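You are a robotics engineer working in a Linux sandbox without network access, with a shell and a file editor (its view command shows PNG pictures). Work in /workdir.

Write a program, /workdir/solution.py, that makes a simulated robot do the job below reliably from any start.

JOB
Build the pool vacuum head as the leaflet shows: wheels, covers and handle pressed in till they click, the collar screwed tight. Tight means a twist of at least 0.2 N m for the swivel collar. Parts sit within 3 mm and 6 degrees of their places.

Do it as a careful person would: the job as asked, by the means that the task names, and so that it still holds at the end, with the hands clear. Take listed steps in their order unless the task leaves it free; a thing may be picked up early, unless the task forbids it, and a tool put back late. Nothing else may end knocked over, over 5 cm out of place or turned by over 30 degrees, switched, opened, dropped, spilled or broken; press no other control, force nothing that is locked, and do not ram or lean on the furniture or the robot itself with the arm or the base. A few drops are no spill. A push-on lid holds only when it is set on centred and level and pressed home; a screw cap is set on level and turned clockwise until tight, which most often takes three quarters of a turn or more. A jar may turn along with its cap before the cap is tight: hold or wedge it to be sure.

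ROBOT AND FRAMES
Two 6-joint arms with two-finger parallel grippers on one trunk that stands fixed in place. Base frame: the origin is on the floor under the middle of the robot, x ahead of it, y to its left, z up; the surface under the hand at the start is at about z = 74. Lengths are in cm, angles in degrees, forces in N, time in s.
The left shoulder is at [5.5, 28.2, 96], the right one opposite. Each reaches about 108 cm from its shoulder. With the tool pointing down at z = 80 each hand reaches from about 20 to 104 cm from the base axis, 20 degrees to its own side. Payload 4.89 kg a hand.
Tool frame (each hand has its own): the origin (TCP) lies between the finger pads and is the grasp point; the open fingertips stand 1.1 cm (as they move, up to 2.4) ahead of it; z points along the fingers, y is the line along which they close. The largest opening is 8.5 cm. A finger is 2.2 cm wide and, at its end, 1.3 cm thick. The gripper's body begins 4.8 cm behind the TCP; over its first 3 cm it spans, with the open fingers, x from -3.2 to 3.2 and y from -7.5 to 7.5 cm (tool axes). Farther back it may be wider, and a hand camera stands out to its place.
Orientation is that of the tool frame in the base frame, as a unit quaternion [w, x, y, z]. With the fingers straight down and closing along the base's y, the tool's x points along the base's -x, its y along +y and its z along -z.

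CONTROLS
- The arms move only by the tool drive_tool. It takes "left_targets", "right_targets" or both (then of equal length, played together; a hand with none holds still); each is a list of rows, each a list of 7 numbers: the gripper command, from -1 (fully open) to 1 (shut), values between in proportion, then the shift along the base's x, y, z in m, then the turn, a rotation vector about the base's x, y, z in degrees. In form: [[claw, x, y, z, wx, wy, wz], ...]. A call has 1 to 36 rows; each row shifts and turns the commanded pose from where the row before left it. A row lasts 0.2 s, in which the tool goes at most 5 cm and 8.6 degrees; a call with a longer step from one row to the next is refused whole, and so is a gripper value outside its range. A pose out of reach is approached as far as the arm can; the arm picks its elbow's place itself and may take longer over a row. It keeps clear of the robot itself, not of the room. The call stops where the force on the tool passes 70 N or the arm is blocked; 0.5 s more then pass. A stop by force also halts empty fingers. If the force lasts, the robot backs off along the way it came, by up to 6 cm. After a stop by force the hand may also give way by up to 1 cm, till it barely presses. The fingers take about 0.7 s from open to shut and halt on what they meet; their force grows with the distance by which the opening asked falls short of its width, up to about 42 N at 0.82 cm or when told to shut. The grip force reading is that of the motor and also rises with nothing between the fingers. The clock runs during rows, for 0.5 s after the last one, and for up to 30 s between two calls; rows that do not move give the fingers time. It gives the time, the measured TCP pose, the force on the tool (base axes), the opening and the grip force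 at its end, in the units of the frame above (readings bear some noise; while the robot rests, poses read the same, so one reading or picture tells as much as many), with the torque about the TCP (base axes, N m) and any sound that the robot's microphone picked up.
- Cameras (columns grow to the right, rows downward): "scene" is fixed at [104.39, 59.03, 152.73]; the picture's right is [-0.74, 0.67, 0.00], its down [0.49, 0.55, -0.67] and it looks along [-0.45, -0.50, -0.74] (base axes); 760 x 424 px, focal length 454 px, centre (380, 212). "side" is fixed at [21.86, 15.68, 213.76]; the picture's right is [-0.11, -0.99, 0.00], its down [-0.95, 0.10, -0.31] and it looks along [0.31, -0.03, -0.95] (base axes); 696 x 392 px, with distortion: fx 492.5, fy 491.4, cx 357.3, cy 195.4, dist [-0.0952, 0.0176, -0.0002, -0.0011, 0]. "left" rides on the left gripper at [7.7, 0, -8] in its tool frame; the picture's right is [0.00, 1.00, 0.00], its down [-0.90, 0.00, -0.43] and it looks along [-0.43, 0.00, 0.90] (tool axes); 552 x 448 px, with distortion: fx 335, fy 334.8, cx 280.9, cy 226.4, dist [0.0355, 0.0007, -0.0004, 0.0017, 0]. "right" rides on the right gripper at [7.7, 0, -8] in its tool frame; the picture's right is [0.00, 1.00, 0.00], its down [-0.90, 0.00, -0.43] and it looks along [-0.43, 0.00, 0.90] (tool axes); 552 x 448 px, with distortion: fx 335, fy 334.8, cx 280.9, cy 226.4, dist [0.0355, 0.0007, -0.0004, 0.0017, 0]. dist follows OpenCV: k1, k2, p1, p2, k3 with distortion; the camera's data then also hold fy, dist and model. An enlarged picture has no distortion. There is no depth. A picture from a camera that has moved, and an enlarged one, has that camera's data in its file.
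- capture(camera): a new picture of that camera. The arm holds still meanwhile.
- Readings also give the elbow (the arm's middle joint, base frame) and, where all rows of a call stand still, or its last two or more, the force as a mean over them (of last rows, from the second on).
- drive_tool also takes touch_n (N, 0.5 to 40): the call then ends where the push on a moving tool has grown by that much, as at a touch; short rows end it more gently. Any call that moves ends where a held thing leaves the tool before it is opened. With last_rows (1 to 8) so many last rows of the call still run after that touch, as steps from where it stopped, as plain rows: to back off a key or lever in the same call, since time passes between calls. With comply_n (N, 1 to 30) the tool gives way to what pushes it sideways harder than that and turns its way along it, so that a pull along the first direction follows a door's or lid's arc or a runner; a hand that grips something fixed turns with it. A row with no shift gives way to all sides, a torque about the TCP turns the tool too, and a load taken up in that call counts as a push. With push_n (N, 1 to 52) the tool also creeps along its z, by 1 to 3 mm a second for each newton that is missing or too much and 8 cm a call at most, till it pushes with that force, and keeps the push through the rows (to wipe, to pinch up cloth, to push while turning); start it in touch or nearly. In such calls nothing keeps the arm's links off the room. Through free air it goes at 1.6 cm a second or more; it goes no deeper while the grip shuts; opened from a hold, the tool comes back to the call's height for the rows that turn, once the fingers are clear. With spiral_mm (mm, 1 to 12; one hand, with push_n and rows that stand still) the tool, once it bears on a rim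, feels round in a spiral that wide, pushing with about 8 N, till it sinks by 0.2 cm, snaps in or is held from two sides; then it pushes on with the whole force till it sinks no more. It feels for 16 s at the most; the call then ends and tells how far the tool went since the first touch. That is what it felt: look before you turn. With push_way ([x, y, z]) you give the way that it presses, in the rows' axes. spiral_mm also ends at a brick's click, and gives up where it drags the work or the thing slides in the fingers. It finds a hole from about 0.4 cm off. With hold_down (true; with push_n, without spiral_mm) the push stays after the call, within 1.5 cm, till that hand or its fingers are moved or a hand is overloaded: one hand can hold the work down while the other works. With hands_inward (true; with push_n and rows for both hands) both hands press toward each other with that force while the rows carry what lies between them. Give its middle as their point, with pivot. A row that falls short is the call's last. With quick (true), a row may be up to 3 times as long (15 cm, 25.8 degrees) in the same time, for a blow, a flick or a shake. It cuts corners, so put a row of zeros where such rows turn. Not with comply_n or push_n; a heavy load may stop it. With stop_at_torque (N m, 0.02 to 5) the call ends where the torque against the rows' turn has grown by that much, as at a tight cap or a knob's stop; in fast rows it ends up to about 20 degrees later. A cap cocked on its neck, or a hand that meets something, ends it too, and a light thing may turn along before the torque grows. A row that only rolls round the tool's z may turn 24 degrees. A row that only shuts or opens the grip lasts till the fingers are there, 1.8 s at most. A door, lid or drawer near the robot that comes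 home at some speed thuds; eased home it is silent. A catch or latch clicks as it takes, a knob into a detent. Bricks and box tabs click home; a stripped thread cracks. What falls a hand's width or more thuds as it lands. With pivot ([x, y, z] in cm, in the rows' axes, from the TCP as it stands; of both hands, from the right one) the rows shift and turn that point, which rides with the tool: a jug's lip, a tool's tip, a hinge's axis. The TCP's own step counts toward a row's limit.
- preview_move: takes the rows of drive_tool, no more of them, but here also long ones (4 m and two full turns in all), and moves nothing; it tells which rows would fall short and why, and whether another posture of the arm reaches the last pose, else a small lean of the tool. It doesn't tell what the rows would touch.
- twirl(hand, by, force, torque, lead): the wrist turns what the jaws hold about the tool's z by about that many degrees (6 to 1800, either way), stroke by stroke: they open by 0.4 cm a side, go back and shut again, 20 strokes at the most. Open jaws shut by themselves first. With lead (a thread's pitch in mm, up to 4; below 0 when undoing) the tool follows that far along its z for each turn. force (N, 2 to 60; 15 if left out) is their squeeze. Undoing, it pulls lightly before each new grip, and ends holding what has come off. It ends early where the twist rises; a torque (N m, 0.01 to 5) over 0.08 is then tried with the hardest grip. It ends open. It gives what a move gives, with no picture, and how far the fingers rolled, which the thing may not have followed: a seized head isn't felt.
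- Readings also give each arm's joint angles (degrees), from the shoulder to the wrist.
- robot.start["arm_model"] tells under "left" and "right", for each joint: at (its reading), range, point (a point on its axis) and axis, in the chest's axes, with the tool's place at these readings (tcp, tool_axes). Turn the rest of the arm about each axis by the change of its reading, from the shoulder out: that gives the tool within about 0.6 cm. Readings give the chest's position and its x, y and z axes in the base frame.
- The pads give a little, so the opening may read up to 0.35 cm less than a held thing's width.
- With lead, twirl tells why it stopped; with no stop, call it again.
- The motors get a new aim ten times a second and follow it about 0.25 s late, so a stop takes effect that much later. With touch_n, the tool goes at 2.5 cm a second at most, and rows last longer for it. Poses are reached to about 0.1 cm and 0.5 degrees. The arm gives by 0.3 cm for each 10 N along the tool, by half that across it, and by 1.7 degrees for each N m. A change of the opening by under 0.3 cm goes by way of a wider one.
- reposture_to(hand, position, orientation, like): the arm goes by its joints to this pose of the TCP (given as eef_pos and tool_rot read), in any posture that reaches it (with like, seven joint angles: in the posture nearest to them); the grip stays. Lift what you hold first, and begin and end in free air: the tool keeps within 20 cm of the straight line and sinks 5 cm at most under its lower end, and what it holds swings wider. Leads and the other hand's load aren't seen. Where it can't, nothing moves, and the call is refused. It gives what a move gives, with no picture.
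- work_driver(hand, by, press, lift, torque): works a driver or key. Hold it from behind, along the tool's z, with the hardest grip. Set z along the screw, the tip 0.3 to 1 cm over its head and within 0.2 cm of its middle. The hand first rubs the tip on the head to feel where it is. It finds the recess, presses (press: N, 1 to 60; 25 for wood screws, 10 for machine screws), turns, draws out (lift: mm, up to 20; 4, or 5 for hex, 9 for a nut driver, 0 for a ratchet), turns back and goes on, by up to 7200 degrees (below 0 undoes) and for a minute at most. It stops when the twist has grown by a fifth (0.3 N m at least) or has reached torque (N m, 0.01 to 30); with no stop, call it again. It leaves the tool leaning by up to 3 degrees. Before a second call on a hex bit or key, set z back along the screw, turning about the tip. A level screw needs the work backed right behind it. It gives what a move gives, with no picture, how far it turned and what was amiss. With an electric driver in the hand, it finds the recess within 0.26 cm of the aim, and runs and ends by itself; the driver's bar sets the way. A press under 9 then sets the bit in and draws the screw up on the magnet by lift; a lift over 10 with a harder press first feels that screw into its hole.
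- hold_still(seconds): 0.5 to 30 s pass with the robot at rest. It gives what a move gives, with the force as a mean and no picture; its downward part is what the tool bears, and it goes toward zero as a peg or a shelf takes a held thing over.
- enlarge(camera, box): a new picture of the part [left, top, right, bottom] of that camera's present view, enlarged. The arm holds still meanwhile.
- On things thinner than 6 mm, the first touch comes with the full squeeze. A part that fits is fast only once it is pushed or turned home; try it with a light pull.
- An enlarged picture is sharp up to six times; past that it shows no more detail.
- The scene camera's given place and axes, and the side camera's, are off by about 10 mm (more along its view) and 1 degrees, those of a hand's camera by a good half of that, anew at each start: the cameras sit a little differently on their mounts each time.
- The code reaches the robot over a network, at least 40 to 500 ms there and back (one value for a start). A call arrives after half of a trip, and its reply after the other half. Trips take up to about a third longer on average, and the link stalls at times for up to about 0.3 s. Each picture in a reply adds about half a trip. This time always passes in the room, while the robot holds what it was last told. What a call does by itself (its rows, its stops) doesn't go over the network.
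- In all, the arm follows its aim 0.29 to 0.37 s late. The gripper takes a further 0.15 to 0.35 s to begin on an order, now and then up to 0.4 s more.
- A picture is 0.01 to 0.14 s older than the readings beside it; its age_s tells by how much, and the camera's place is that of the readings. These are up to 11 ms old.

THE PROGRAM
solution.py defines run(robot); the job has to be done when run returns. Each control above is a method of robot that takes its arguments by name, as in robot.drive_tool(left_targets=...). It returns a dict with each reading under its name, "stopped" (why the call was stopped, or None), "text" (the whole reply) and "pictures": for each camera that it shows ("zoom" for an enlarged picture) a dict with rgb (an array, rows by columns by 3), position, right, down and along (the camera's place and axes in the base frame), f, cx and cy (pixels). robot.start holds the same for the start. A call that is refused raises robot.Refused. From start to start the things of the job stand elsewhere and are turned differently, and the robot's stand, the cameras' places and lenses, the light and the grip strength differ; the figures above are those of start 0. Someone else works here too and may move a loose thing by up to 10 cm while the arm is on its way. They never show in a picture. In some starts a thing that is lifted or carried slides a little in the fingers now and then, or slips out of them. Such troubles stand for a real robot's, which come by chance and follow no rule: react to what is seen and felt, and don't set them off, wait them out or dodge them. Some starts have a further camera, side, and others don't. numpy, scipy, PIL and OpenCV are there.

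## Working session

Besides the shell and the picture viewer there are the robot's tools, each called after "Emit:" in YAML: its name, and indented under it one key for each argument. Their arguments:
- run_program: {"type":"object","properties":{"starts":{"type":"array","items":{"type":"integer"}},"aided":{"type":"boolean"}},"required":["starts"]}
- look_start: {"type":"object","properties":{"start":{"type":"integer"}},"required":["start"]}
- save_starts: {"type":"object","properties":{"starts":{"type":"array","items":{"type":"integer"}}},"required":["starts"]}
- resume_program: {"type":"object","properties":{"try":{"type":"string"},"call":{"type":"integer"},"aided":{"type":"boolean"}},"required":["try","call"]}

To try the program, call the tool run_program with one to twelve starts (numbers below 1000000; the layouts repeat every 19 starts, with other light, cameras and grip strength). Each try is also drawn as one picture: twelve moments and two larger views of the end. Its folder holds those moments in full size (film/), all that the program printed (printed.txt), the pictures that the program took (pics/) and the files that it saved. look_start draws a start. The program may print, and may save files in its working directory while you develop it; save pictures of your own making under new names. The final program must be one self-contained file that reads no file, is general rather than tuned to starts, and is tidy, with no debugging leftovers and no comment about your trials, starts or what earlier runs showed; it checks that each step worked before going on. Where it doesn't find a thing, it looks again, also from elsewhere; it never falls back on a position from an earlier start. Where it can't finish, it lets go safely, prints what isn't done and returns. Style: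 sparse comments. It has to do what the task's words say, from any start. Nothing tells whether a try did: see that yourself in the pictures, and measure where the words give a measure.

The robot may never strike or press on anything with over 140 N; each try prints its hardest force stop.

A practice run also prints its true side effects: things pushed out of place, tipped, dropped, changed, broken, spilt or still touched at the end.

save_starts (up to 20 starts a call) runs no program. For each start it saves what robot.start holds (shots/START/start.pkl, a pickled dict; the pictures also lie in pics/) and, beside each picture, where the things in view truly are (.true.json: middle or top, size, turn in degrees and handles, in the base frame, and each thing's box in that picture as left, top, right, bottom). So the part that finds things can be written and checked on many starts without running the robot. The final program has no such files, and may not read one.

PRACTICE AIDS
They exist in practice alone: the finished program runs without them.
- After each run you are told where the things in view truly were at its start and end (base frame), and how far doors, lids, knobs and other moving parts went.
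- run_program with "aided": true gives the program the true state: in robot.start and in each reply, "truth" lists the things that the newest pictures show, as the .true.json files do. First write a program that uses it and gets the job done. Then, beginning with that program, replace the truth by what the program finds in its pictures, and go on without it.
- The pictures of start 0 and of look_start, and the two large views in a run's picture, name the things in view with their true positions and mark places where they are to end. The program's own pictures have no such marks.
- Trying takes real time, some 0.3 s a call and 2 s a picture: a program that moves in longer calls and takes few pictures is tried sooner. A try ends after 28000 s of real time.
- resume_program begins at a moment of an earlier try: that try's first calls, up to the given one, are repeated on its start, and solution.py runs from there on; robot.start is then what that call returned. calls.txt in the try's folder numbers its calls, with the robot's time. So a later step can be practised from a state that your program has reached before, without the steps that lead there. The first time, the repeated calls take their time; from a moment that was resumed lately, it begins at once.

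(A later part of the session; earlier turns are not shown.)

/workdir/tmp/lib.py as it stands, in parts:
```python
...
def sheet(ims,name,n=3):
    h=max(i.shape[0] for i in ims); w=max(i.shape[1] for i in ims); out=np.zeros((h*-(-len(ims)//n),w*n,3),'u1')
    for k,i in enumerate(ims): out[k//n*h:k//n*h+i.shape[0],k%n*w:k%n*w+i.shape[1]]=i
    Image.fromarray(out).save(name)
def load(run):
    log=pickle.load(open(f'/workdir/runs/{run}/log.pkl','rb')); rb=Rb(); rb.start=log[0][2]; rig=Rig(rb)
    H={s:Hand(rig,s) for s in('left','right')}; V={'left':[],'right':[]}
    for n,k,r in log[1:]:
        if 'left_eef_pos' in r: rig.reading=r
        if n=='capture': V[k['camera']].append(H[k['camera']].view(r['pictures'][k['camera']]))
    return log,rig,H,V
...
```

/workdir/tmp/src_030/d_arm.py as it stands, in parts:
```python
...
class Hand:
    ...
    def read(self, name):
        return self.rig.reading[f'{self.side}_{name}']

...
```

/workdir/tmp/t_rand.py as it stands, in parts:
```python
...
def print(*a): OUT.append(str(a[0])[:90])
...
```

Emit:
run_program:
  starts: [2058,2059,2060,2061,2062,2063,2064,2065,2066,2067,2068,2069]

```text
start 2058: the program ran to its end; ended at 628 s after 246 calls; force stops 0; side effects: none; picture: runs/032_start2058/film.png
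truly, at the start (base frame, cm): vacuum plate middle [75.7, -6.7, 75.8], turned -91.0 degrees; steel weight middle [69.7, -34.0, 74.9], turned -50.0 degrees; steel weight middle [93.6, -23.5, 74.9], turned 11.0 degrees; steel weight middle [63.5, -41.5, 74.9], turned 41.0 degrees; steel weight middle [100.9, -35.8, 74.9], turned 134.0 degrees; hose swivel middle [91.7, 5.8, 76.0], turned 153.0 degrees; vacuum wheel middle [62.5, 10.7, 76.0], turned 0.0 degrees; vacuum wheel middle [91.5, 30.9, 75.5], turned 91.0 degrees; vacuum wheel middle [71.8, 34.5, 76.0], turned -178.0 degrees; vacuum wheel middle [75.6, 13.5, 76.0], turned -77.0 degrees; weight cover middle [81.0, -32.0, 75.1], turned 135.0 degrees; weight cover middle [90.4, -33.0, 75.1], turned -178.0 degrees; swivel collar middle [89.9, -3.0, 74.9], turned -90.0 degrees; pole handle middle [77.4, 33.7, 79.9], turned 65.0 degrees; parts holder middle [78.8, 21.0, 74.6], turned -90.0 degrees
truly, at the end (base frame, cm): vacuum plate middle [75.6, -6.6, 75.8], turned -94.0 degrees; steel weight middle [75.0, 1.7, 76.3], turned -93.0 degrees; steel weight middle [74.0, -14.8, 76.3], turned 87.0 degrees; steel weight middle [77.2, 1.6, 76.3], turned 87.0 degrees; steel weight middle [76.2, -14.9, 76.3], turned -94.0 degrees; hose swivel middle [78.1, -6.8, 78.5], turned 149.0 degrees; vacuum wheel middle [78.7, -20.9, 76.1], turned -94.0 degrees; vacuum wheel middle [80.4, 7.1, 76.1], turned 87.0 degrees; vacuum wheel middle [72.4, 7.6, 76.1], turned -94.0 degrees; vacuum wheel middle [70.7, -20.4, 76.1], turned -93.0 degrees; weight cover middle [76.1, 1.6, 76.6], turned 177.0 degrees; weight cover middle [75.1, -14.9, 76.6], turned 176.0 degrees; swivel collar middle [78.2, -6.8, 76.7], turned 86.0 degrees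; pole handle middle [70.4, -6.3, 81.3], turned 86.0 degrees
fitting the wheel: the fingers did not close on it
The vacuum head is built.
calls 247 cpu 60 wall 1079 t 627.6

start 2059: the program ran to its end; ended at 536 s after 226 calls; force stops 0; side effects: none; picture: runs/032_start2059/film.png
truly, at the start (base frame, cm): vacuum plate middle [66.6, 10.8, 75.8], turned 78.0 degrees; steel weight middle [89.1, 6.9, 74.9], turned 168.0 degrees; steel weight middle [59.6, -16.9, 74.9], turned 8.0 degrees; steel weight middle [89.3, -11.4, 74.9], turned 82.0 degrees; steel weight middle [64.8, -26.8, 74.9], turned -68.0 degrees; hose swivel middle [94.0, 43.1, 76.0], turned -146.0 degrees; vacuum wheel middle [93.5, 27.7, 76.0], turned -146.0 degrees; vacuum wheel middle [92.5, 13.1, 76.0], turned 86.0 degrees; vacuum wheel middle [58.7, 40.1, 76.0], turned 180.0 degrees; vacuum wheel middle [85.2, 25.2, 76.0], turned 128.0 degrees; weight cover middle [82.9, -2.2, 75.1], turned -108.0 degrees; weight cover middle [71.4, -13.9, 75.1], turned -133.0 degrees; swivel collar middle [93.0, -0.9, 74.9], turned 100.0 degrees; pole handle middle [61.9, 47.2, 79.9], turned -66.0 degrees; parts holder middle [73.8, 36.0, 74.6], turned -90.0 degrees
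truly, at the end (base frame, cm): vacuum plate middle [66.7, 10.8, 75.8], turned 77.0 degrees; steel weight middle [65.8, 2.5, 76.3], turned 77.0 degrees; steel weight middle [67.6, 19.2, 76.3], turned -104.0 degrees; steel weight middle [69.7, 18.6, 76.3], turned 77.0 degrees; steel weight middle [63.7, 2.9, 76.3], turned -102.0 degrees; hose swivel middle [64.1, 11.4, 78.5], turned -145.0 degrees; vacuum wheel middle [59.6, -1.9, 76.1], turned -104.0 degrees; vacuum wheel middle [66.1, 25.3, 76.1], turned 76.0 degrees; vacuum wheel middle [73.8, 23.5, 76.1], turned -103.0 degrees; vacuum wheel middle [67.3, -3.8, 76.1], turned -103.0 degrees; weight cover middle [68.6, 18.8, 76.6], turned -103.0 degrees; weight cover middle [64.8, 2.7, 76.6], turned -103.0 degrees; swivel collar middle [64.2, 11.4, 76.7], turned -77.0 degrees; pole handle middle [71.8, 9.6, 81.3], turned -103.0 degrees
fitting the wheel: the fingers did not close on it
The vacuum head is built.
calls 227 cpu 40 wall 984 t 535.6

start 2060: the program ran to its end; ended at 568 s after 236 calls; force stops 0; side effects: none; picture: runs/032_start2060/film.png
truly, at the start (base frame, cm): vacuum plate middle [68.8, -2.8, 75.8], turned -94.0 degrees; steel weight middle [57.8, -25.5, 74.9], turned 129.0 degrees; steel weight middle [56.6, -19.6, 74.9], turned 125.0 degrees; steel weight middle [81.5, -14.8, 74.9], turned -114.0 degrees; steel weight middle [89.9, -26.1, 74.9], turned 60.0 degrees; hose swivel middle [90.5, -0.6, 76.0], turned 146.0 degrees; vacuum wheel middle [58.5, 28.8, 76.0], turned 19.0 degrees; vacuum wheel middle [67.5, 40.0, 76.0], turned -150.0 degrees; vacuum wheel middle [58.4, 18.9, 76.0], turned -120.0 degrees; vacuum wheel middle [88.4, 18.1, 76.0], turned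 160.0 degrees; weight cover middle [92.9, -17.7, 75.1], turned 93.0 degrees; weight cover middle [62.8, -44.7, 75.1], turned 172.0 degrees; swivel collar middle [75.2, -28.2, 74.9], turned 129.0 degrees; pole handle middle [94.9, 8.2, 79.9], turned -106.0 degrees; parts holder middle [73.8, 26.0, 74.6], turned -90.0 degrees
truly, at the end (base frame, cm): vacuum plate middle [68.5, -3.2, 75.8], turned -95.0 degrees; steel weight middle [68.9, -11.6, 76.3], turned 85.0 degrees; steel weight middle [66.7, -11.4, 76.3], turned 85.0 degrees; steel weight middle [68.0, 5.3, 76.3], turned -94.0 degrees; steel weight middle [70.3, 5.1, 76.3], turned 85.0 degrees; hose swivel middle [71.1, -3.4, 78.5], turned 142.0 degrees; vacuum wheel middle [63.3, -16.8, 76.1], turned 85.0 degrees; vacuum wheel middle [73.6, 10.5, 76.1], turned 85.0 degrees; vacuum wheel middle [71.3, -17.4, 76.1], turned -95.0 degrees; vacuum wheel middle [65.6, 11.1, 76.1], turned 85.0 degrees; weight cover middle [67.8, -11.4, 76.6], turned 85.0 degrees; weight cover middle [69.2, 5.1, 76.6], turned 175.0 degrees; swivel collar middle [71.1, -3.4, 76.7], turned -51.0 degrees; pole handle middle [63.3, -2.7, 81.3], turned -95.0 degrees
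fitting the wheel: the fingers did not close on it
The vacuum head is built.
calls 237 cpu 42 wall 998 t 568.0

start 2061: the program ran to its end; ended at 564 s after 223 calls; force stops 0; side effects: none; picture: runs/032_start2061/film.png
truly, at the start (base frame, cm): vacuum plate middle [75.4, 0.9, 75.8], turned -90.0 degrees; steel weight middle [70.6, -48.3, 74.9], turned -101.0 degrees; steel weight middle [80.8, -42.7, 74.9], turned -37.0 degrees; steel weight middle [63.0, -39.8, 74.9], turned 109.0 degrees; steel weight middle [89.6, -28.6, 74.9], turned -17.0 degrees; hose swivel middle [93.9, 6.7, 76.0], turned 165.0 degrees; vacuum wheel middle [65.5, 38.5, 76.0], turned -96.0 degrees; vacuum wheel middle [89.0, 13.8, 76.0], turned 158.0 degrees; vacuum wheel middle [63.0, 16.7, 76.0], turned 126.0 degrees; vacuum wheel middle [91.8, -7.6, 76.0], turned 83.0 degrees; weight cover middle [79.6, -23.3, 75.1], turned 60.0 degrees; weight cover middle [98.2, -24.2, 75.1], turned 5.0 degrees; swivel collar middle [69.1, -24.1, 74.9], turned -99.0 degrees; pole handle middle [64.0, 24.1, 79.9], turned -113.0 degrees; parts holder middle [78.8, 26.0, 74.6], turned -90.0 degrees
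truly, at the end (base frame, cm): vacuum plate middle [75.0, 1.0, 75.8], turned -93.0 degrees; steel weight middle [76.5, 9.2, 76.3], turned -92.0 degrees; steel weight middle [75.8, -7.4, 76.3], turned 87.0 degrees; steel weight middle [73.6, -7.2, 76.3], turned -93.0 degrees; hose swivel middle [77.5, 0.9, 78.5], turned 163.0 degrees; vacuum wheel middle [79.6, 14.8, 76.1], turned -92.0 degrees; vacuum wheel middle [70.4, -12.8, 76.1], turned 87.0 degrees; vacuum wheel middle [78.3, -13.2, 76.1], turned 88.0 degrees; vacuum wheel middle [71.6, 15.2, 76.1], turned 87.0 degrees; weight cover middle [75.4, 9.3, 76.6], turned 88.0 degrees; weight cover middle [74.6, -7.3, 76.6], turned -3.0 degrees; swivel collar middle [77.6, 0.9, 76.7], turned 79.0 degrees; pole handle middle [69.8, 1.2, 81.3], turned -91.0 degrees
The vacuum head is built.
calls 224 cpu 39 wall 973 t 563.6

start 2062: the program ran to its end; ended at 545 s after 223 calls; force stops 0; side effects: none; picture: runs/032_start2062/film.png
truly, at the start (base frame, cm): vacuum plate middle [72.7, 5.7, 75.8], turned -89.0 degrees; steel weight middle [74.4, -37.5, 74.9], turned 152.0 degrees; steel weight middle [76.1, -21.1, 74.9], turned 132.0 degrees; steel weight middle [86.1, -20.7, 74.9], turned 115.0 degrees; steel weight middle [90.1, -26.8, 74.9], turned -47.0 degrees; hose swivel middle [85.1, 16.3, 76.0], turned 107.0 degrees; vacuum wheel middle [83.6, 48.9, 76.0], turned 85.0 degrees; vacuum wheel middle [93.7, 20.4, 76.0], turned 25.0 degrees; vacuum wheel middle [67.5, 26.6, 76.0], turned 170.0 degrees; vacuum wheel middle [75.6, 48.6, 76.0], turned -120.0 degrees; weight cover middle [91.5, -1.9, 75.1], turned 49.0 degrees; weight cover middle [101.1, -13.7, 75.1], turned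 -104.0 degrees; swivel collar middle [94.6, 7.2, 74.9], turned 86.0 degrees; pole handle middle [63.8, 36.3, 79.9], turned -92.0 degrees; parts holder middle [78.8, 36.0, 74.6], turned -90.0 degrees
truly, at the end (base frame, cm): vacuum plate middle [72.7, 5.8, 75.8], turned -89.0 degrees; steel weight middle [71.4, 14.1, 76.3], turned 90.0 degrees; steel weight middle [73.7, 14.1, 76.3], turned 90.0 degrees; steel weight middle [71.6, -2.6, 76.3], turned 90.0 degrees; steel weight middle [73.8, -2.6, 76.3], turned -89.0 degrees; hose swivel middle [75.2, 5.8, 78.5], turned 108.0 degrees; vacuum wheel middle [68.5, 19.8, 76.1], turned 91.0 degrees; vacuum wheel middle [76.5, 19.8, 76.1], turned 90.0 degrees; vacuum wheel middle [68.8, -8.2, 76.1], turned 91.0 degrees; vacuum wheel middle [76.8, -8.2, 76.1], turned -90.0 degrees; weight cover middle [72.6, 14.1, 76.6], turned 91.0 degrees; weight cover middle [72.8, -2.5, 76.6], turned -180.0 degrees; swivel collar middle [75.3, 5.8, 76.7], turned -93.0 degrees; pole handle middle [67.5, 5.7, 81.3], turned -90.0 degrees
The vacuum head is built.
calls 224 cpu 39 wall 852 t 544.9

start 2063: the program ran to its end; ended at 603 s after 218 calls; force stops 0; side effects: none; picture: runs/032_start2063/film.png
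truly, at the start (base frame, cm): vacuum plate middle [67.6, -9.1, 75.8], turned -88.0 degrees; steel weight middle [58.4, -32.4, 74.9], turned -117.0 degrees; steel weight middle [58.7, -47.6, 74.9], turned 42.0 degrees; steel weight middle [81.1, -10.1, 74.9], turned 116.0 degrees; steel weight middle [67.2, -40.9, 74.9], turned 164.0 degrees; hose swivel middle [87.1, 5.3, 76.0], turned -103.0 degrees; vacuum wheel middle [98.9, 12.3, 76.0], turned -103.0 degrees; vacuum wheel middle [89.9, -3.3, 76.0], turned -26.0 degrees; vacuum wheel middle [60.6, 30.9, 76.0], turned 53.0 degrees; vacuum wheel middle [95.9, 22.2, 76.0], turned 75.0 degrees; weight cover middle [65.5, -32.1, 75.1], turned -118.0 degrees; weight cover middle [82.4, -31.2, 75.1], turned -67.0 degrees; swivel collar middle [85.0, -20.1, 74.9], turned -87.0 degrees; pole handle middle [61.1, 12.4, 79.9], turned -73.0 degrees; parts holder middle [73.8, 21.0, 74.6], turned -90.0 degrees
truly, at the end (base frame, cm): vacuum plate middle [67.7, -9.2, 75.8], turned -88.0 degrees; steel weight middle [69.1, -17.3, 76.3], turned -88.0 degrees; steel weight middle [66.2, -0.9, 76.3], turned 92.0 degrees; steel weight middle [68.4, -0.9, 76.3], turned 92.0 degrees; steel weight middle [66.9, -17.6, 76.3], turned 92.0 degrees; hose swivel middle [70.2, -9.1, 78.5], turned -101.0 degrees; vacuum wheel middle [71.0, 5.0, 76.1], turned -87.0 degrees; vacuum wheel middle [72.3, -23.0, 76.1], turned -88.0 degrees; vacuum wheel middle [64.3, -23.3, 76.1], turned 92.0 degrees; vacuum wheel middle [63.0, 4.6, 76.1], turned 92.0 degrees; weight cover middle [68.0, -17.5, 76.6], turned -88.0 degrees; weight cover middle [67.3, -0.9, 76.6], turned -88.0 degrees; swivel collar middle [70.2, -9.1, 76.7], turned 97.0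 degrees; pole handle middle [62.5, -9.4, 81.3], turned -87.0 degrees
The vacuum head is built.
calls 219 cpu 34 wall 974 t 602.6

start 2064: the program ran to its end; ended at 597 s after 234 calls; force stops 0; side effects: none; picture: runs/032_start2064/film.png
truly, at the start (base frame, cm): vacuum plate middle [68.0, 8.0, 75.8], turned -90.0 degrees; steel weight middle [67.6, -36.5, 74.9], turned 153.0 degrees; steel weight middle [56.3, -4.3, 74.9], turned -31.0 degrees; steel weight middle [95.3, -23.0, 74.9], turned -110.0 degrees; steel weight middle [74.7, -25.6, 74.9], turned 94.0 degrees; hose swivel middle [94.5, -6.4, 76.0], turned -177.0 degrees; vacuum wheel middle [64.9, 50.8, 76.0], turned -165.0 degrees; vacuum wheel middle [56.4, 16.1, 76.0], turned 21.0 degrees; vacuum wheel middle [91.4, 38.9, 76.0], turned 130.0 degrees; vacuum wheel middle [83.4, 19.2, 76.0], turned 41.0 degrees; weight cover middle [84.6, 3.9, 75.1], turned 40.0 degrees; weight cover middle [83.8, -5.3, 75.1], turned -118.0 degrees; swivel collar middle [83.4, -21.1, 74.9], turned -4.0 degrees; pole handle middle [72.4, 50.1, 79.9], turned -117.0 degrees; parts holder middle [73.8, 36.0, 74.6], turned -90.0 degrees
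truly, at the end (base frame, cm): vacuum plate middle [68.3, 7.9, 75.8], turned -91.0 degrees; steel weight middle [69.5, 16.2, 76.3], turned 90.0 degrees; steel weight middle [67.3, 16.2, 76.3], turned -90.0 degrees; steel weight middle [69.2, -0.4, 76.3], turned -93.0 degrees; steel weight middle [67.0, -0.4, 76.3], turned 89.0 degrees; hose swivel middle [70.8, 7.8, 78.5], turned -178.0 degrees; vacuum wheel middle [64.5, 22.0, 76.1], turned -91.0 degrees; vacuum wheel middle [72.5, 21.8, 76.1], turned 89.0 degrees; vacuum wheel middle [72.0, -6.2, 76.1], turned 89.0 degrees; vacuum wheel middle [64.0, -6.0, 76.1], turned 89.0 degrees; weight cover middle [68.1, -0.4, 76.6], turned -1.0 degrees; weight cover middle [68.4, 16.2, 76.6], turned -91.0 degrees; swivel collar middle [70.9, 7.8, 76.7], turned 175.0 degrees; pole handle middle [63.1, 8.0, 81.3], turned -90.0 degrees
fitting the weight: the fingers did not close on it
The vacuum head is built.
calls 235 cpu 41 wall 1029 t 596.5

start 2065: the program ran to its end; ended at 960 s after 459 calls; force stops 0; side effects: none; picture: runs/032_start2065/film.png
truly, at the start (base frame, cm): vacuum plate middle [59.2, -7.6, 75.8], turned -91.0 degrees; steel weight middle [62.6, -52.5, 74.9], turned -168.0 degrees; steel weight middle [68.1, -32.9, 74.9], turned -115.0 degrees; steel weight middle [75.5, -27.8, 74.9], turned 113.0 degrees; steel weight middle [75.0, -35.1, 74.9], turned 159.0 degrees; hose swivel middle [80.4, -8.7, 76.0], turned -110.0 degrees; vacuum wheel middle [54.9, 17.4, 76.0], turned -122.0 degrees; vacuum wheel middle [65.1, 32.1, 76.0], turned -178.0 degrees; vacuum wheel middle [73.7, 0.5, 76.0], turned -174.0 degrees; vacuum wheel middle [71.6, 32.7, 76.0], turned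 -94.0 degrees; weight cover middle [85.1, -29.7, 75.1], turned -131.0 degrees; weight cover middle [82.9, -39.8, 75.1], turned -14.0 degrees; swivel collar middle [87.0, -19.1, 74.9], turned -7.0 degrees; pole handle middle [55.6, 31.5, 79.9], turned 122.0 degrees; parts holder middle [68.8, 21.0, 74.6], turned -90.0 degrees
truly, at the end (base frame, cm): vacuum plate middle [57.9, -12.1, 75.8], turned -88.0 degrees; steel weight middle [56.7, -3.8, 76.3], turned -88.0 degrees; steel weight middle [57.1, -20.3, 76.3], turned -88.0 degrees; steel weight middle [58.8, -3.7, 76.3], turned 92.0 degrees; steel weight middle [59.2, -20.3, 76.3], turned 92.0 degrees; hose swivel middle [60.6, -12.0, 78.5], turned -120.0 degrees; vacuum wheel middle [62.4, -26.0, 76.1], turned -88.0 degrees; vacuum wheel middle [53.5, 1.8, 76.1], turned -88.0 degrees; vacuum wheel middle [54.4, -26.2, 76.1], turned -89.0 degrees; vacuum wheel middle [61.5, 2.0, 76.1], turned 91.0 degrees; weight cover middle [57.7, -3.8, 76.6], turned -88.0 degrees; weight cover middle [58.2, -20.4, 76.6], turned 2.0 degrees; swivel collar middle [60.5, -12.0, 76.7], turned 175.0 degrees; pole handle middle [78.9, -2.9, 79.9], turned 31.0 degrees
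fitting the wheel: the left hand did not get through: stopped in row 8 (left hand): the held thing left the tool; the commanded pose is now the measured one
fitting the handle: it would not go in
fitting the handle: it would not go in
fitting the handle: it does not show in the fingers as expected
setting down: it does not show in the fingers as expected
setting down: it does not show in the fingers as expected
fitting the handle: it would not go in
fitting the handle: it would not go in
setting down: it does not show in the fingers as expected
setting down: it does not show in the fingers as expected
fitting the handle: it would not go in
fitting the handle: it would not go in
fitting the handle: it would not go in
fitting the handle: it would not go in
EXCEPTION
Stopped: fitting the handle failed too often
Not done: fitting the handle
calls 460 cpu 75 wall 1477 t 959.9

start 2066: the program ran to its end; ended at 542 s after 214 calls; force stops 0; side effects: none; picture: runs/032_start2066/film.png
truly, at the start (base frame, cm): vacuum plate middle [72.7, -12.9, 75.8], turned -93.0 degrees; steel weight middle [67.1, -35.4, 74.9], turned 127.0 degrees; steel weight middle [87.5, -49.6, 74.9], turned -109.0 degrees; steel weight middle [85.5, -40.4, 74.9], turned -15.0 degrees; steel weight middle [60.8, -13.7, 74.9], turned -92.0 degrees; hose swivel middle [63.1, 10.1, 76.0], turned -164.0 degrees; vacuum wheel middle [93.1, 16.7, 76.0], turned -159.0 degrees; vacuum wheel middle [85.6, 2.2, 76.0], turned 0.0 degrees; vacuum wheel middle [91.1, -16.4, 76.0], turned 58.0 degrees; vacuum wheel middle [90.9, 27.7, 76.0], turned -109.0 degrees; weight cover middle [79.5, -53.6, 75.1], turned 152.0 degrees; weight cover middle [66.7, -47.3, 75.1], turned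 37.0 degrees; swivel collar middle [89.3, -28.7, 74.9], turned 92.0 degrees; pole handle middle [92.0, 5.9, 79.9], turned -13.0 degrees; parts holder middle [78.8, 16.0, 74.6], turned -90.0 degrees
truly, at the end (base frame, cm): vacuum plate middle [72.3, -12.6, 75.8], turned -94.0 degrees; steel weight middle [70.6, -20.8, 76.3], turned 86.0 degrees; steel weight middle [74.0, -4.4, 76.3], turned -94.0 degrees; steel weight middle [72.8, -21.0, 76.3], turned -94.0 degrees; steel weight middle [71.8, -4.2, 76.3], turned -94.0 degrees; hose swivel middle [74.8, -12.8, 78.5], turned -168.0 degrees; vacuum wheel middle [77.3, 1.0, 76.1], turned -94.0 degrees; vacuum wheel middle [75.2, -26.9, 76.1], turned 86.0 degrees; vacuum wheel middle [67.3, -26.3, 76.1], turned 86.0 degrees; vacuum wheel middle [69.3, 1.6, 76.1], turned -94.0 degrees; weight cover middle [72.9, -4.3, 76.6], turned 176.0 degrees; weight cover middle [71.7, -20.9, 76.6], turned -5.0 degrees; swivel collar middle [74.9, -12.8, 76.7], turned -91.0 degrees; pole handle middle [67.1, -12.2, 81.3], turned -92.0 degrees
The vacuum head is built.
calls 215 cpu 44 wall 949 t 541.5

start 2067: the program ran to its end; ended at 518 s after 215 calls; force stops 0; side effects: none; picture: runs/032_start2067/film.png
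truly, at the start (base frame, cm): vacuum plate middle [58.0, -2.0, 75.8], turned -90.0 degrees; steel weight middle [53.0, -33.9, 74.9], turned -157.0 degrees; steel weight middle [52.2, -26.0, 74.9], turned 57.0 degrees; steel weight middle [86.3, -14.1, 74.9], turned 97.0 degrees; steel weight middle [71.0, -10.0, 74.9], turned 132.0 degrees; hose swivel middle [84.5, 23.3, 76.0], turned -170.0 degrees; vacuum wheel middle [82.1, 13.5, 76.0], turned -175.0 degrees; vacuum wheel middle [71.5, 37.4, 76.0], turned 1.0 degrees; vacuum wheel middle [74.0, -2.2, 76.0], turned 136.0 degrees; vacuum wheel middle [46.5, 9.7, 76.0], turned -32.0 degrees; weight cover middle [66.7, -26.5, 75.1], turned -174.0 degrees; weight cover middle [80.4, -23.6, 75.1], turned -42.0 degrees; swivel collar middle [71.8, 14.7, 74.9], turned -32.0 degrees; pole handle middle [51.9, 35.1, 79.9], turned -96.0 degrees; parts holder middle [63.8, 26.0, 74.6], turned -90.0 degrees
truly, at the end (base frame, cm): vacuum plate middle [58.0, -1.9, 75.8], turned -90.0 degrees; steel weight middle [59.1, -10.2, 76.3], turned -90.0 degrees; steel weight middle [59.0, 6.3, 76.3], turned 90.0 degrees; steel weight middle [56.9, -10.3, 76.3], turned 90.0 degrees; steel weight middle [56.9, 6.4, 76.3], turned 90.0 degrees; hose swivel middle [60.5, -1.9, 78.5], turned -170.0 degrees; vacuum wheel middle [53.9, 12.1, 76.1], turned -90.0 degrees; vacuum wheel middle [61.9, 12.1, 76.1], turned 90.0 degrees; vacuum wheel middle [54.0, -15.9, 76.1], turned 90.0 degrees; vacuum wheel middle [62.0, -15.9, 76.1], turned -90.0 degrees; weight cover middle [58.0, 6.4, 76.6], turned -180.0 degrees; weight cover middle [58.0, -10.2, 76.6], turned 0.0 degrees; swivel collar middle [60.6, -1.9, 76.7], turned 150.0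 degrees; pole handle middle [52.8, -1.9, 81.3], turned -87.0 degrees
The vacuum head is built.
calls 216 cpu 37 wall 959 t 518.0

start 2068: the program ran to its end; ended at 593 s after 237 calls; force stops 0; side effects: none; picture: runs/032_start2068/film.png
truly, at the start (base frame, cm): vacuum plate middle [74.2, 10.4, 75.8], turned -89.0 degrees; steel weight middle [61.8, 2.6, 74.9], turned -17.0 degrees; steel weight middle [61.7, -3.5, 74.9], turned -136.0 degrees; steel weight middle [64.0, -25.6, 74.9], turned 139.0 degrees; steel weight middle [76.6, -18.7, 74.9], turned -154.0 degrees; hose swivel middle [93.4, 24.6, 76.0], turned -30.0 degrees; vacuum wheel middle [93.9, 34.2, 76.0], turned -85.0 degrees; vacuum wheel middle [94.6, 44.4, 76.0], turned 35.0 degrees; vacuum wheel middle [88.0, 15.0, 76.0], turned 1.0 degrees; vacuum wheel middle [82.4, 49.5, 76.0], turned 104.0 degrees; weight cover middle [79.2, -28.7, 75.1], turned 138.0 degrees; weight cover middle [84.4, -17.0, 75.1], turned 123.0 degrees; swivel collar middle [91.4, -7.7, 74.9], turned 116.0 degrees; pole handle middle [87.0, 22.0, 79.9], turned -23.0 degrees; parts holder middle [78.8, 36.0, 74.6], turned -90.0 degrees
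truly, at the end (base frame, cm): vacuum plate middle [74.5, 10.5, 75.8], turned -90.0 degrees; steel weight middle [75.6, 18.7, 76.3], turned -90.0 degrees; steel weight middle [73.3, 18.7, 76.3], turned -90.0 degrees; steel weight middle [75.7, 2.2, 76.3], turned 90.0 degrees; steel weight middle [73.5, 2.2, 76.3], turned -89.0 degrees; hose swivel middle [77.1, 10.5, 78.5], turned -29.0 degrees; vacuum wheel middle [78.6, -3.5, 76.1], turned -90.0 degrees; vacuum wheel middle [70.6, -3.6, 76.1], turned 90.0 degrees; vacuum wheel middle [78.5, 24.5, 76.1], turned 90.0 degrees; vacuum wheel middle [70.5, 24.4, 76.1], turned 90.0 degrees; weight cover middle [74.5, 18.8, 76.6], turned 90.0 degrees; weight cover middle [74.6, 2.2, 76.6], turned 90.0 degrees; swivel collar middle [77.1, 10.5, 76.7], turned -61.0 degrees; pole handle middle [69.3, 10.4, 81.3], turned -90.0 degrees
The vacuum head is built.
calls 238 cpu 74 wall 1029 t 592.8

start 2069: the program ran to its end; ended at 702 s after 286 calls; force stops 0; side effects: none; picture: runs/032_start2069/film.png
truly, at the start (base frame, cm): vacuum plate middle [50.6, -3.4, 75.8], turned -88.0 degrees; steel weight middle [46.0, -23.1, 74.9], turned -171.0 degrees; steel weight middle [47.9, -43.1, 74.9], turned 42.0 degrees; steel weight middle [73.0, -35.2, 74.9], turned -92.0 degrees; steel weight middle [64.9, -24.8, 74.9], turned 15.0 degrees; hose swivel middle [76.0, -9.1, 76.0], turned 154.0 degrees; vacuum wheel middle [47.1, 30.0, 76.0], turned -103.0 degrees; vacuum wheel middle [78.9, 14.1, 76.0], turned -64.0 degrees; vacuum wheel middle [64.4, -3.1, 76.0], turned -103.0 degrees; vacuum wheel middle [77.8, 8.0, 76.0], turned -174.0 degrees; weight cover middle [45.7, -32.8, 75.1],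 turned 180.0 degrees; weight cover middle [76.5, -21.7, 75.1], turned -81.0 degrees; swivel collar middle [64.6, -17.2, 74.9], turned 113.0 degrees; pole handle middle [72.8, -0.5, 79.9], turned -58.0 degrees; parts holder middle [58.8, 21.0, 74.6], turned -90.0 degrees
truly, at the end (base frame, cm): vacuum plate middle [49.9, -3.0, 75.8], turned -90.0 degrees; steel weight middle [48.8, 5.3, 76.3], turned -90.0 degrees; steel weight middle [48.8, -11.2, 76.3], turned -90.0 degrees; steel weight middle [51.0, 5.4, 76.3], turned -90.0 degrees; hose swivel middle [52.6, -3.0, 78.5], turned 154.0 degrees; vacuum wheel middle [45.9, -17.0, 76.1], turned -91.0 degrees; vacuum wheel middle [45.9, 11.0, 76.1], turned -90.0 degrees; vacuum wheel middle [53.9, -17.0, 76.1], turned -91.0 degrees; vacuum wheel middle [53.9, 11.0, 76.1], turned 91.0 degrees; weight cover middle [49.9, -11.3, 76.6], turned -180.0 degrees; weight cover middle [49.9, 5.3, 76.6], turned -90.0 degrees; swivel collar middle [52.5, -3.0, 76.7], turned -60.0 degrees; pole handle middle [44.7, -3.0, 81.3], turned -89.0 degrees
fitting the wheel: the left hand did not get through: stopped in row 17 (left hand): the held thing left the tool; the commanded pose is now the measured one
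fitting the wheel: the left hand did not get through: stopped in row 13 (left hand): the held thing left the tool; the commanded pose is now the measured one
fitting the wheel: drive_tool was refused: row 1 steps farther than a row can; nothing moved
The vacuum head is built.
calls 287 cpu 49 wall 1098 t 701.6
```

```bash
cd /workdir; awk '/^tighten/{p=1} p' runs/032_start2065/debug.txt | cut -c1-150 | head -60; echo; grep -n -B6 -A3 "was refused" runs/032_start2069/debug.txt | cut -c1-150; for r in 2061 2069; do echo == $r; awk '/^weight/{p=1} /^swivel/{p=0} p' runs/032_start$r/debug.txt | grep -v "plate\|refine\|held\|gap" | cut -c1-100; done
```

```text
tighten right t 453.9 call 213
  plate 0.73 [-0.02  0.01  0.02] 0.02
  seated collar [0.64 0.65] [0.07 0.  ] [0.09 0.81]
  holding [ 0.03  0.02 -0.08] [-4.4, 0.6, 14.2] 25.0
  plate 0.72 [-0.01 -0.    0.01] 0.0
  twirl None 300.0 [61.81 -7.59 78.69] 7.29 126.5
  twirl None 300.0 [61.8  -7.65 78.71] 7.29 66.6
  twirl None 300.0 [61.78 -7.62 78.71] 7.29 6.3
  twirl the twist at the wrist rose to the torque asked for 0.0 [61.68 -7.63 78.67] 7.29 11.9
  plate 0.73 [-0.36  0.1   0.02] -2.41
  collar [0.58 0.58 0.58 0.57 0.56 0.52 0.49 0.45 0.41 0.38 0.36 0.34 0.32 0.32 0.33 0.33 0.33 0.33 0.35 0.36 0.35] 1.2
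handle left [55.56 31.47 79.94] cost 0.54 lean 0.0 t 578.4 call 230
  refine [0.7 0.7] [-0.05  0.05] 0.17
  gap 2.69 [-0.03  0.04  0.16]
  plate 0.23 [-1.25 -1.09  0.  ] 5.1
relocate 0.69 [ 57.85 -12.06  75.43] 91.56
  plate 0.54 [ 0.07  0.03 -0.01] 0.02
  held [ 0.32  0.33  0.11 -0.02] [  0.36   0.13   0.    -0.     0.26 -11.74] [  0.37   0.22   0.    -0.     0.35 -15.79]
  plate 0.57 [-0.03 -0.03 -0.  ] -0.03
  held [ 0.35  0.35  0.25 -0.04] [-0.09 -0.04  0.    0.01 -0.02  0.95] [  0.58  -0.15  -0.01  -0.36   0.4  -25.14]
  early touch [ 0.64 -0.04  7.16]
  plate 0.57 [ 0.01  0.02 -0.  ] 0.02
  held [0.37 0.34 0.26 0.  ] [ 0.17  0.03 -0.    0.13 -0.1   5.18] [ 0.18  0.03 -0.   -0.16  0.12 -6.14]
  early touch [0.25 0.05 7.2 ]
  plate 0.57 [ 0.   -0.03 -0.  ] -0.02
  held [0.39 0.37 0.3  0.11] [-0.04 -0.01  0.    0.06 -0.11  4.11] [-0.04 -0.01  0.    0.07 -0.13  4.81]
  early touch [0.55 0.11 7.15]
  plate 0.57 [-0.02  0.03 -0.02] -0.01
  held [0.37 0.29 0.29 0.21] [-0.04  0.06  0.    0.02 -0.04  1.54] [ -0.     0.07   0.    -0.32   0.59 -24.27]
  early touch [0.26 0.25 7.18]
!! fitting the handle: it would not go in call 254
  held [0.28 0.33 0.16 0.36] [-0.06  0.03 -0.    0.03 -0.05 -5.35] [ 0.95 -0.12  1.98 -0.33 13.44  0.05]
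handle left [78.88  2.97 79.94] cost 0.88 lean 0.0 t 627.6 call 260
  refine [0.68 0.68] [ 0.01 -0.01] 1.77
  gap 2.68 [-0.03  0.07  0.03]
  plate 0.57 [ 0.   -0.   -0.01] 0.01
  held [0.7  0.67 0.6  0.6 ] [-0.09  0.06 -0.    0.   -0.   -0.72] [-0.08  0.06 -0.    0.   -0.   -0.68]
  early touch [0.01 0.04 5.1 ]
  plate 0.56 [ 0.03 -0.01 -0.01] -0.01
  held [0.71 0.68 0.62 0.62] [-0.02  0.02  0.    0.    0.   -0.14] [-0.02  0.02  0.    0.    0.   -0.14]
  early touch [ 0.03 -0.01  5.08]
  plate 0.59 [-0.02 -0.01  0.  ] 0.01
  held [0.72 0.69 0.63 0.63] [ 0.07 -0.02  0.    0.    0.    0.25] [ 0.07 -0.02  0.    0.    0.    0.25]
  early touch [0.02 0.03 5.09]
  plate 0.58 [-0.02 -0.02 -0.01] 0.01
  held [0.7  0.67 0.61 0.62] [-0.01 -0.02  0.    0.    0.   -0.09] [-0.01 -0.02  0.    0.    0.   -0.09]
  early touch [-0.07 -0.02  5.09]
!! fitting the handle: it would not go in call 277
  held [0.68 0.65 0.64 0.63] [-0.02  0.15 -0.    0.    0.   -0.22] [-0.02  0.15 -0.    0.    0.   -0.27]
handle left [78.87  2.94 79.94] cost 0.88 lean 0.0 t 664.6 call 283
  refine [0.68 0.68] [ 0.02 -0.15] -0.95
  gap 2.7 [0.1  0.08 0.09]
  plate 0.57 [ 0.03  0.   -0.01] 0.01
  held [ 0.29  0.3   0.2  -0.04] [ 0.03  0.06  0.    0.    0.   -0.56] [ 0.2   0.25  0.   -0.02 -0.02  8.87]
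!! fitting the handle: it does not show in the fingers as expected call 290
  held [0.25 0.27 0.15 0.03] [ 0.02 -0.15 -0.   -0.01 -0.    1.91] [-0.6  -0.05 -0.   -0.03 -0.01  4.62]
!! setting down: it does not show in the fingers as expected call 292
  held [0.25 0.29 0.15 0.1 ] [ 0.02 -0.16 -0.   -0.02 -0.    3.24] [-0.66 -0.05 -0.   -0.03 -0.01  5.62]
!! setting down: it does not show in the fingers as expected call 294
seed [79.91  4.73] 3 [(0.59, 'handle'), (0.58, 'handle'), (0.1, 'handle'), (0.1, 'handle')]

53-  lowered -0.11 [-0.    0.04 -0.11] [0.1, 0.1, 0.5] snap
54-  plate 0.66 [-0.03 -0.1   0.03] 0.14
55-relay wheel left [52.77 24.12 76.2 ] 0.24 call 112
56-  refine [0.33 0.28] [-0.04  0.12] -0.0
57-  gap 3.95 [ 0.08 -0.02 -0.17]
58-  held [0.32 0.36 0.23 0.66] [-0.01 -0.03 -0.01  0.71  0.   -0.41] [  0.08  -0.13   0.13  -0.03 -28.51   0.01]
59:!! fitting the wheel: drive_tool was refused: row 1 steps farther than a row can; nothing moved call 122
60-  held [0.72 0.61 0.66 0.66] [-0.03  0.01 -0.02 -0.   -0.    0.  ] [ 0.01  0.02 -0.08 -0.03 -0.14  0.  ]
61-relay wheel left [68.5  35.93 75.5 ] 0.24 call 129
62-  refine [0.59 0.59] [0.08 0.08] 0.0
== 2061
weight right [ 70.61 -48.21  74.99] cost 7.17 lean 0.0 t 184.2 call 88
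  lowered -0.0 [-0.04 -0.05 -0.  ] [-0.2, -0.4, 0.5] 
  seated weight [0.68 0.69] [0.07 0.3 ] [0.06 1.74]
weight right [ 80.77 -42.67  74.99] cost 8.83 lean 0.0 t 214.5 call 101
  lowered 0.02 [ 0.08 -0.04  0.02] [0.7, 0.2, 0.7] 
  seated weight [0.67 0.67] [0.07 0.22] [0.09 7.  ]
  seated weight [0.7  0.72] [0.04 0.87] [0.04 2.66]
weight right [ 89.55 -28.52  74.99] cost 5.1 lean 0.0 t 242.5 call 113
  lowered -0.02 [ 0.04 -0.02 -0.02] [-0.3, 0.5, 0.4] 
  seated weight [0.67 0.69] [0.02 0.01] [0.04 5.09]
weight right [ 63.03 -39.74  74.99] cost 8.3 lean 0.0 t 266.4 call 125
  lowered 0.02 [ 0.11 -0.08  0.02] [0.7, 0.0, 0.3] 
  seated weight [0.54 0.67] [0.03 0.1 ] [0.06 6.33]
  seated weight [0.73 0.76] [0.1  0.32] [0.11 1.04]
cover right [ 79.61 -23.26  75.24] cost 2.45 lean 0.0 t 291.4 call 137
  lowered -0.02 [ 0.01  0.03 -0.02] [0.8, 0.2, -1.9] snap
cover right [ 98.21 -24.18  75.24] cost 17.47 lean 10.0 t 316.1 call 149
  lowered -0.03 [ 0.01 -0.02 -0.03] [-0.8, -0.8, 0.2] snap
== 2069
weight left [ 45.94 -23.16  74.91] cost 5.44 lean 0.0 t 311.7 call 152
  lowered 0.03 [-0.01 -0.04  0.03] [0.5, -0.1, -0.2] 
  seated weight [0.64 0.62] [0.04 0.1 ] [0.06 6.15]
weight left [ 64.78 -24.87  74.91] cost 9.54 lean 0.0 t 338.0 call 164
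  lowered 0.02 [ 0.04 -0.01  0.02] [0.1, -0.6, -0.4] 
  seated weight [0.66 0.76] [0.05 0.24] [0.07 5.79]
  seated weight [0.63 0.66] [0.04 0.58] [0.1  5.09]
weight right [ 72.86 -35.22  74.91] cost 7.07 lean 0.0 t 366.1 call 176
  lowered -0.01 [ 0.01  0.01 -0.01] [0.2, -0.8, 0.7] 
  seated weight [0.67 0.68] [0.11 0.25] [0.09 2.44]
weight right [ 47.81 -43.15  74.91] cost 8.77 lean 0.0 t 395.8 call 189
  lowered 0.58 [-0.1   0.05  0.58] [0.1, -0.2, 1.0] 
  lowered 0.02 [-0.01  0.05  0.02] [0.1, -1.0, 0.8] 
  seated weight [0.68 0.75] [0.1  0.86] [0.02 6.54]
  seated weight [0.66 0.67] [0.08 0.91] [0.08 1.03]
cover right [ 76.44 -21.72  75.16] cost 2.1 lean 0.0 t 429.7 call 206
  lowered 0.14 [ 0.05 -0.04  0.14] [0.3, 0.6, 0.4] 
  press 10 [50.17  5.3  78.11] [-0.8, 0.1, 1.7] 
  press 20 [50.17  5.31 77.99] [-0.1, 0.0, -0.5] snap
cover right [ 45.67 -32.81  75.16] cost 2.04 lean 0.0 t 461.5 call 220
  lowered -0.01 [-0.02  0.04 -0.01] [1.2, 1.3, 0.2] snap
```

```bash
cd /workdir && cat tmp/state.py | head -30; python3 - <<'EOF'
import pickle,numpy as np
exec(open('tmp/lib.py').read())
log=pickle.load(open('runs/032_start2065/log.pkl','rb'))
ims=[]
for i in range(226,270):
    n,k,r=log[i]
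    h='left'
    print(i,n,{a:(len(b) if isinstance(b,list) else b) for a,b in k.items()},np.round(r.get('left_eef_pos',[0]),1),np.round(r.get('right_eef_pos',[0]),0),r.get('left_finger_gap'),np.round(r.get('left_ft_force',[0]),0),(r.get('stopped') or '')[:50],r.get('heard') or '') if i<246 else 0
    if n=='capture': ims.append((i,list(r['pictures'].values())[0]['rgb']))
print([i for i,_ in ims])
sheet([im for i,im in ims if i in [j for j,_ in ims[:5]]+[ims[-2][0]]],'tmp/sheet.png',3)
EOF
```

```text
exec(open('tmp/lib.py').read())
_LOG=[]
def job_of(run):
    log=pickle.load(open(f'/workdir/runs/{run}/log.pkl','rb')); st=pickle.load(open(f'/workdir/runs/{run}/state.pkl','rb'))
    rb=Rb(); rb.start=log[0][2]; j=Job(rb); sc=j.scene
    j.rig.reading=[r for n,k,r in log if 'left_eef_pos' in r][-1]
    sc.plate,sc.top=st['plate'],st['top']; sc.fixtures=[(LEAFLET if n=='LEAFLET' else HOLDER,T,p) for n,T,p in st['fixtures']]
    sc.loose=[Part(KN[n],T) for n,T in st['loose']]; sc.fitted=[Part(KN[n],T) for n,T in st['fitted']]
    for h in j.hands: h.mount[:]=st['hands'][h.side]['mount']; h.aim=h.T
    return j,log
226 drive_tool {'left_targets': 4} [59.8  8.  85.2] [62. -8. 79.] 0.0 [1. 0. 1.]  
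227 drive_tool {'right_targets': 4} [59.8  8.  85.2] [62. -8. 87.] 0.0 [ 0.  0. -0.]  
228 drive_tool {'left_targets': 17} [ 37.9  54.2 105. ] [62. -8. 87.] 0.0 [ 0.  1. -0.]  
229 capture {'camera': 'right'} [0] [0] None [0]  
230 drive_tool {'right_targets': 13} [ 37.9  54.2 105. ] [ 38. -54. 105.] 0.0 [-0.  0.  0.]  
231 drive_tool {'left_targets': 7} [55.7 31.4 91.5] [ 38. -54. 105.] 4.52 [ 0. -1.  0.]  
232 capture {'camera': 'left'} [0] [0] None [0]  
233 drive_tool {'left_targets': 2} [55.6 31.5 88.8] [ 38. -54. 105.] 4.52 [ 1. -1. -0.]  
234 drive_tool {'left_targets': 13, 'touch_n': 4} [55.5 31.5 83.7] [ 38. -54. 105.] 4.52 [ 0. -0. -0.]  
235 drive_tool {'left_targets': 1} [55.5 31.5 83.7] [ 38. -54. 105.] 2.69 [1. 1. 1.]  
236 drive_tool {'left_targets': 21} [53.6 -7.1 91. ] [ 38. -54. 105.] 2.69 [ 0.  0. -0.]  
237 capture {'camera': 'left'} [0] [0] None [0]  
238 drive_tool {'left_targets': 5} [53.8 -2.6 98.2] [ 38. -54. 105.] 2.69 [-0.  1.  1.]  
239 capture {'camera': 'left'} [0] [0] None [0]  
240 drive_tool {'left_targets': 6} [ 63.2 -11.6  92.4] [ 38. -54. 105.] 2.69 [-1.  7. 26.]  
241 capture {'camera': 'left'} [0] [0] None [0]  
242 drive_tool {'left_targets': 2} [ 63.7 -12.1  92.3] [ 38. -54. 105.] 2.69 [ 3.  5. 33.]  
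243 capture {'camera': 'left'} [0] [0] None [0]  
244 drive_tool {'left_targets': 8, 'touch_n': 4} [ 63.9 -12.2  92.3] [ 38. -54. 105.] 2.69 [-0.  0.  2.] stopped in row 3 (left hand): the force on the too 
245 drive_tool {'left_targets': 1} [ 63.7 -12.1  92.3] [ 38. -54. 105.] 2.69 [ 3.  4. 24.]  
[229, 232, 237, 239, 241, 243, 246, 249, 252, 255, 261, 266, 269]
```

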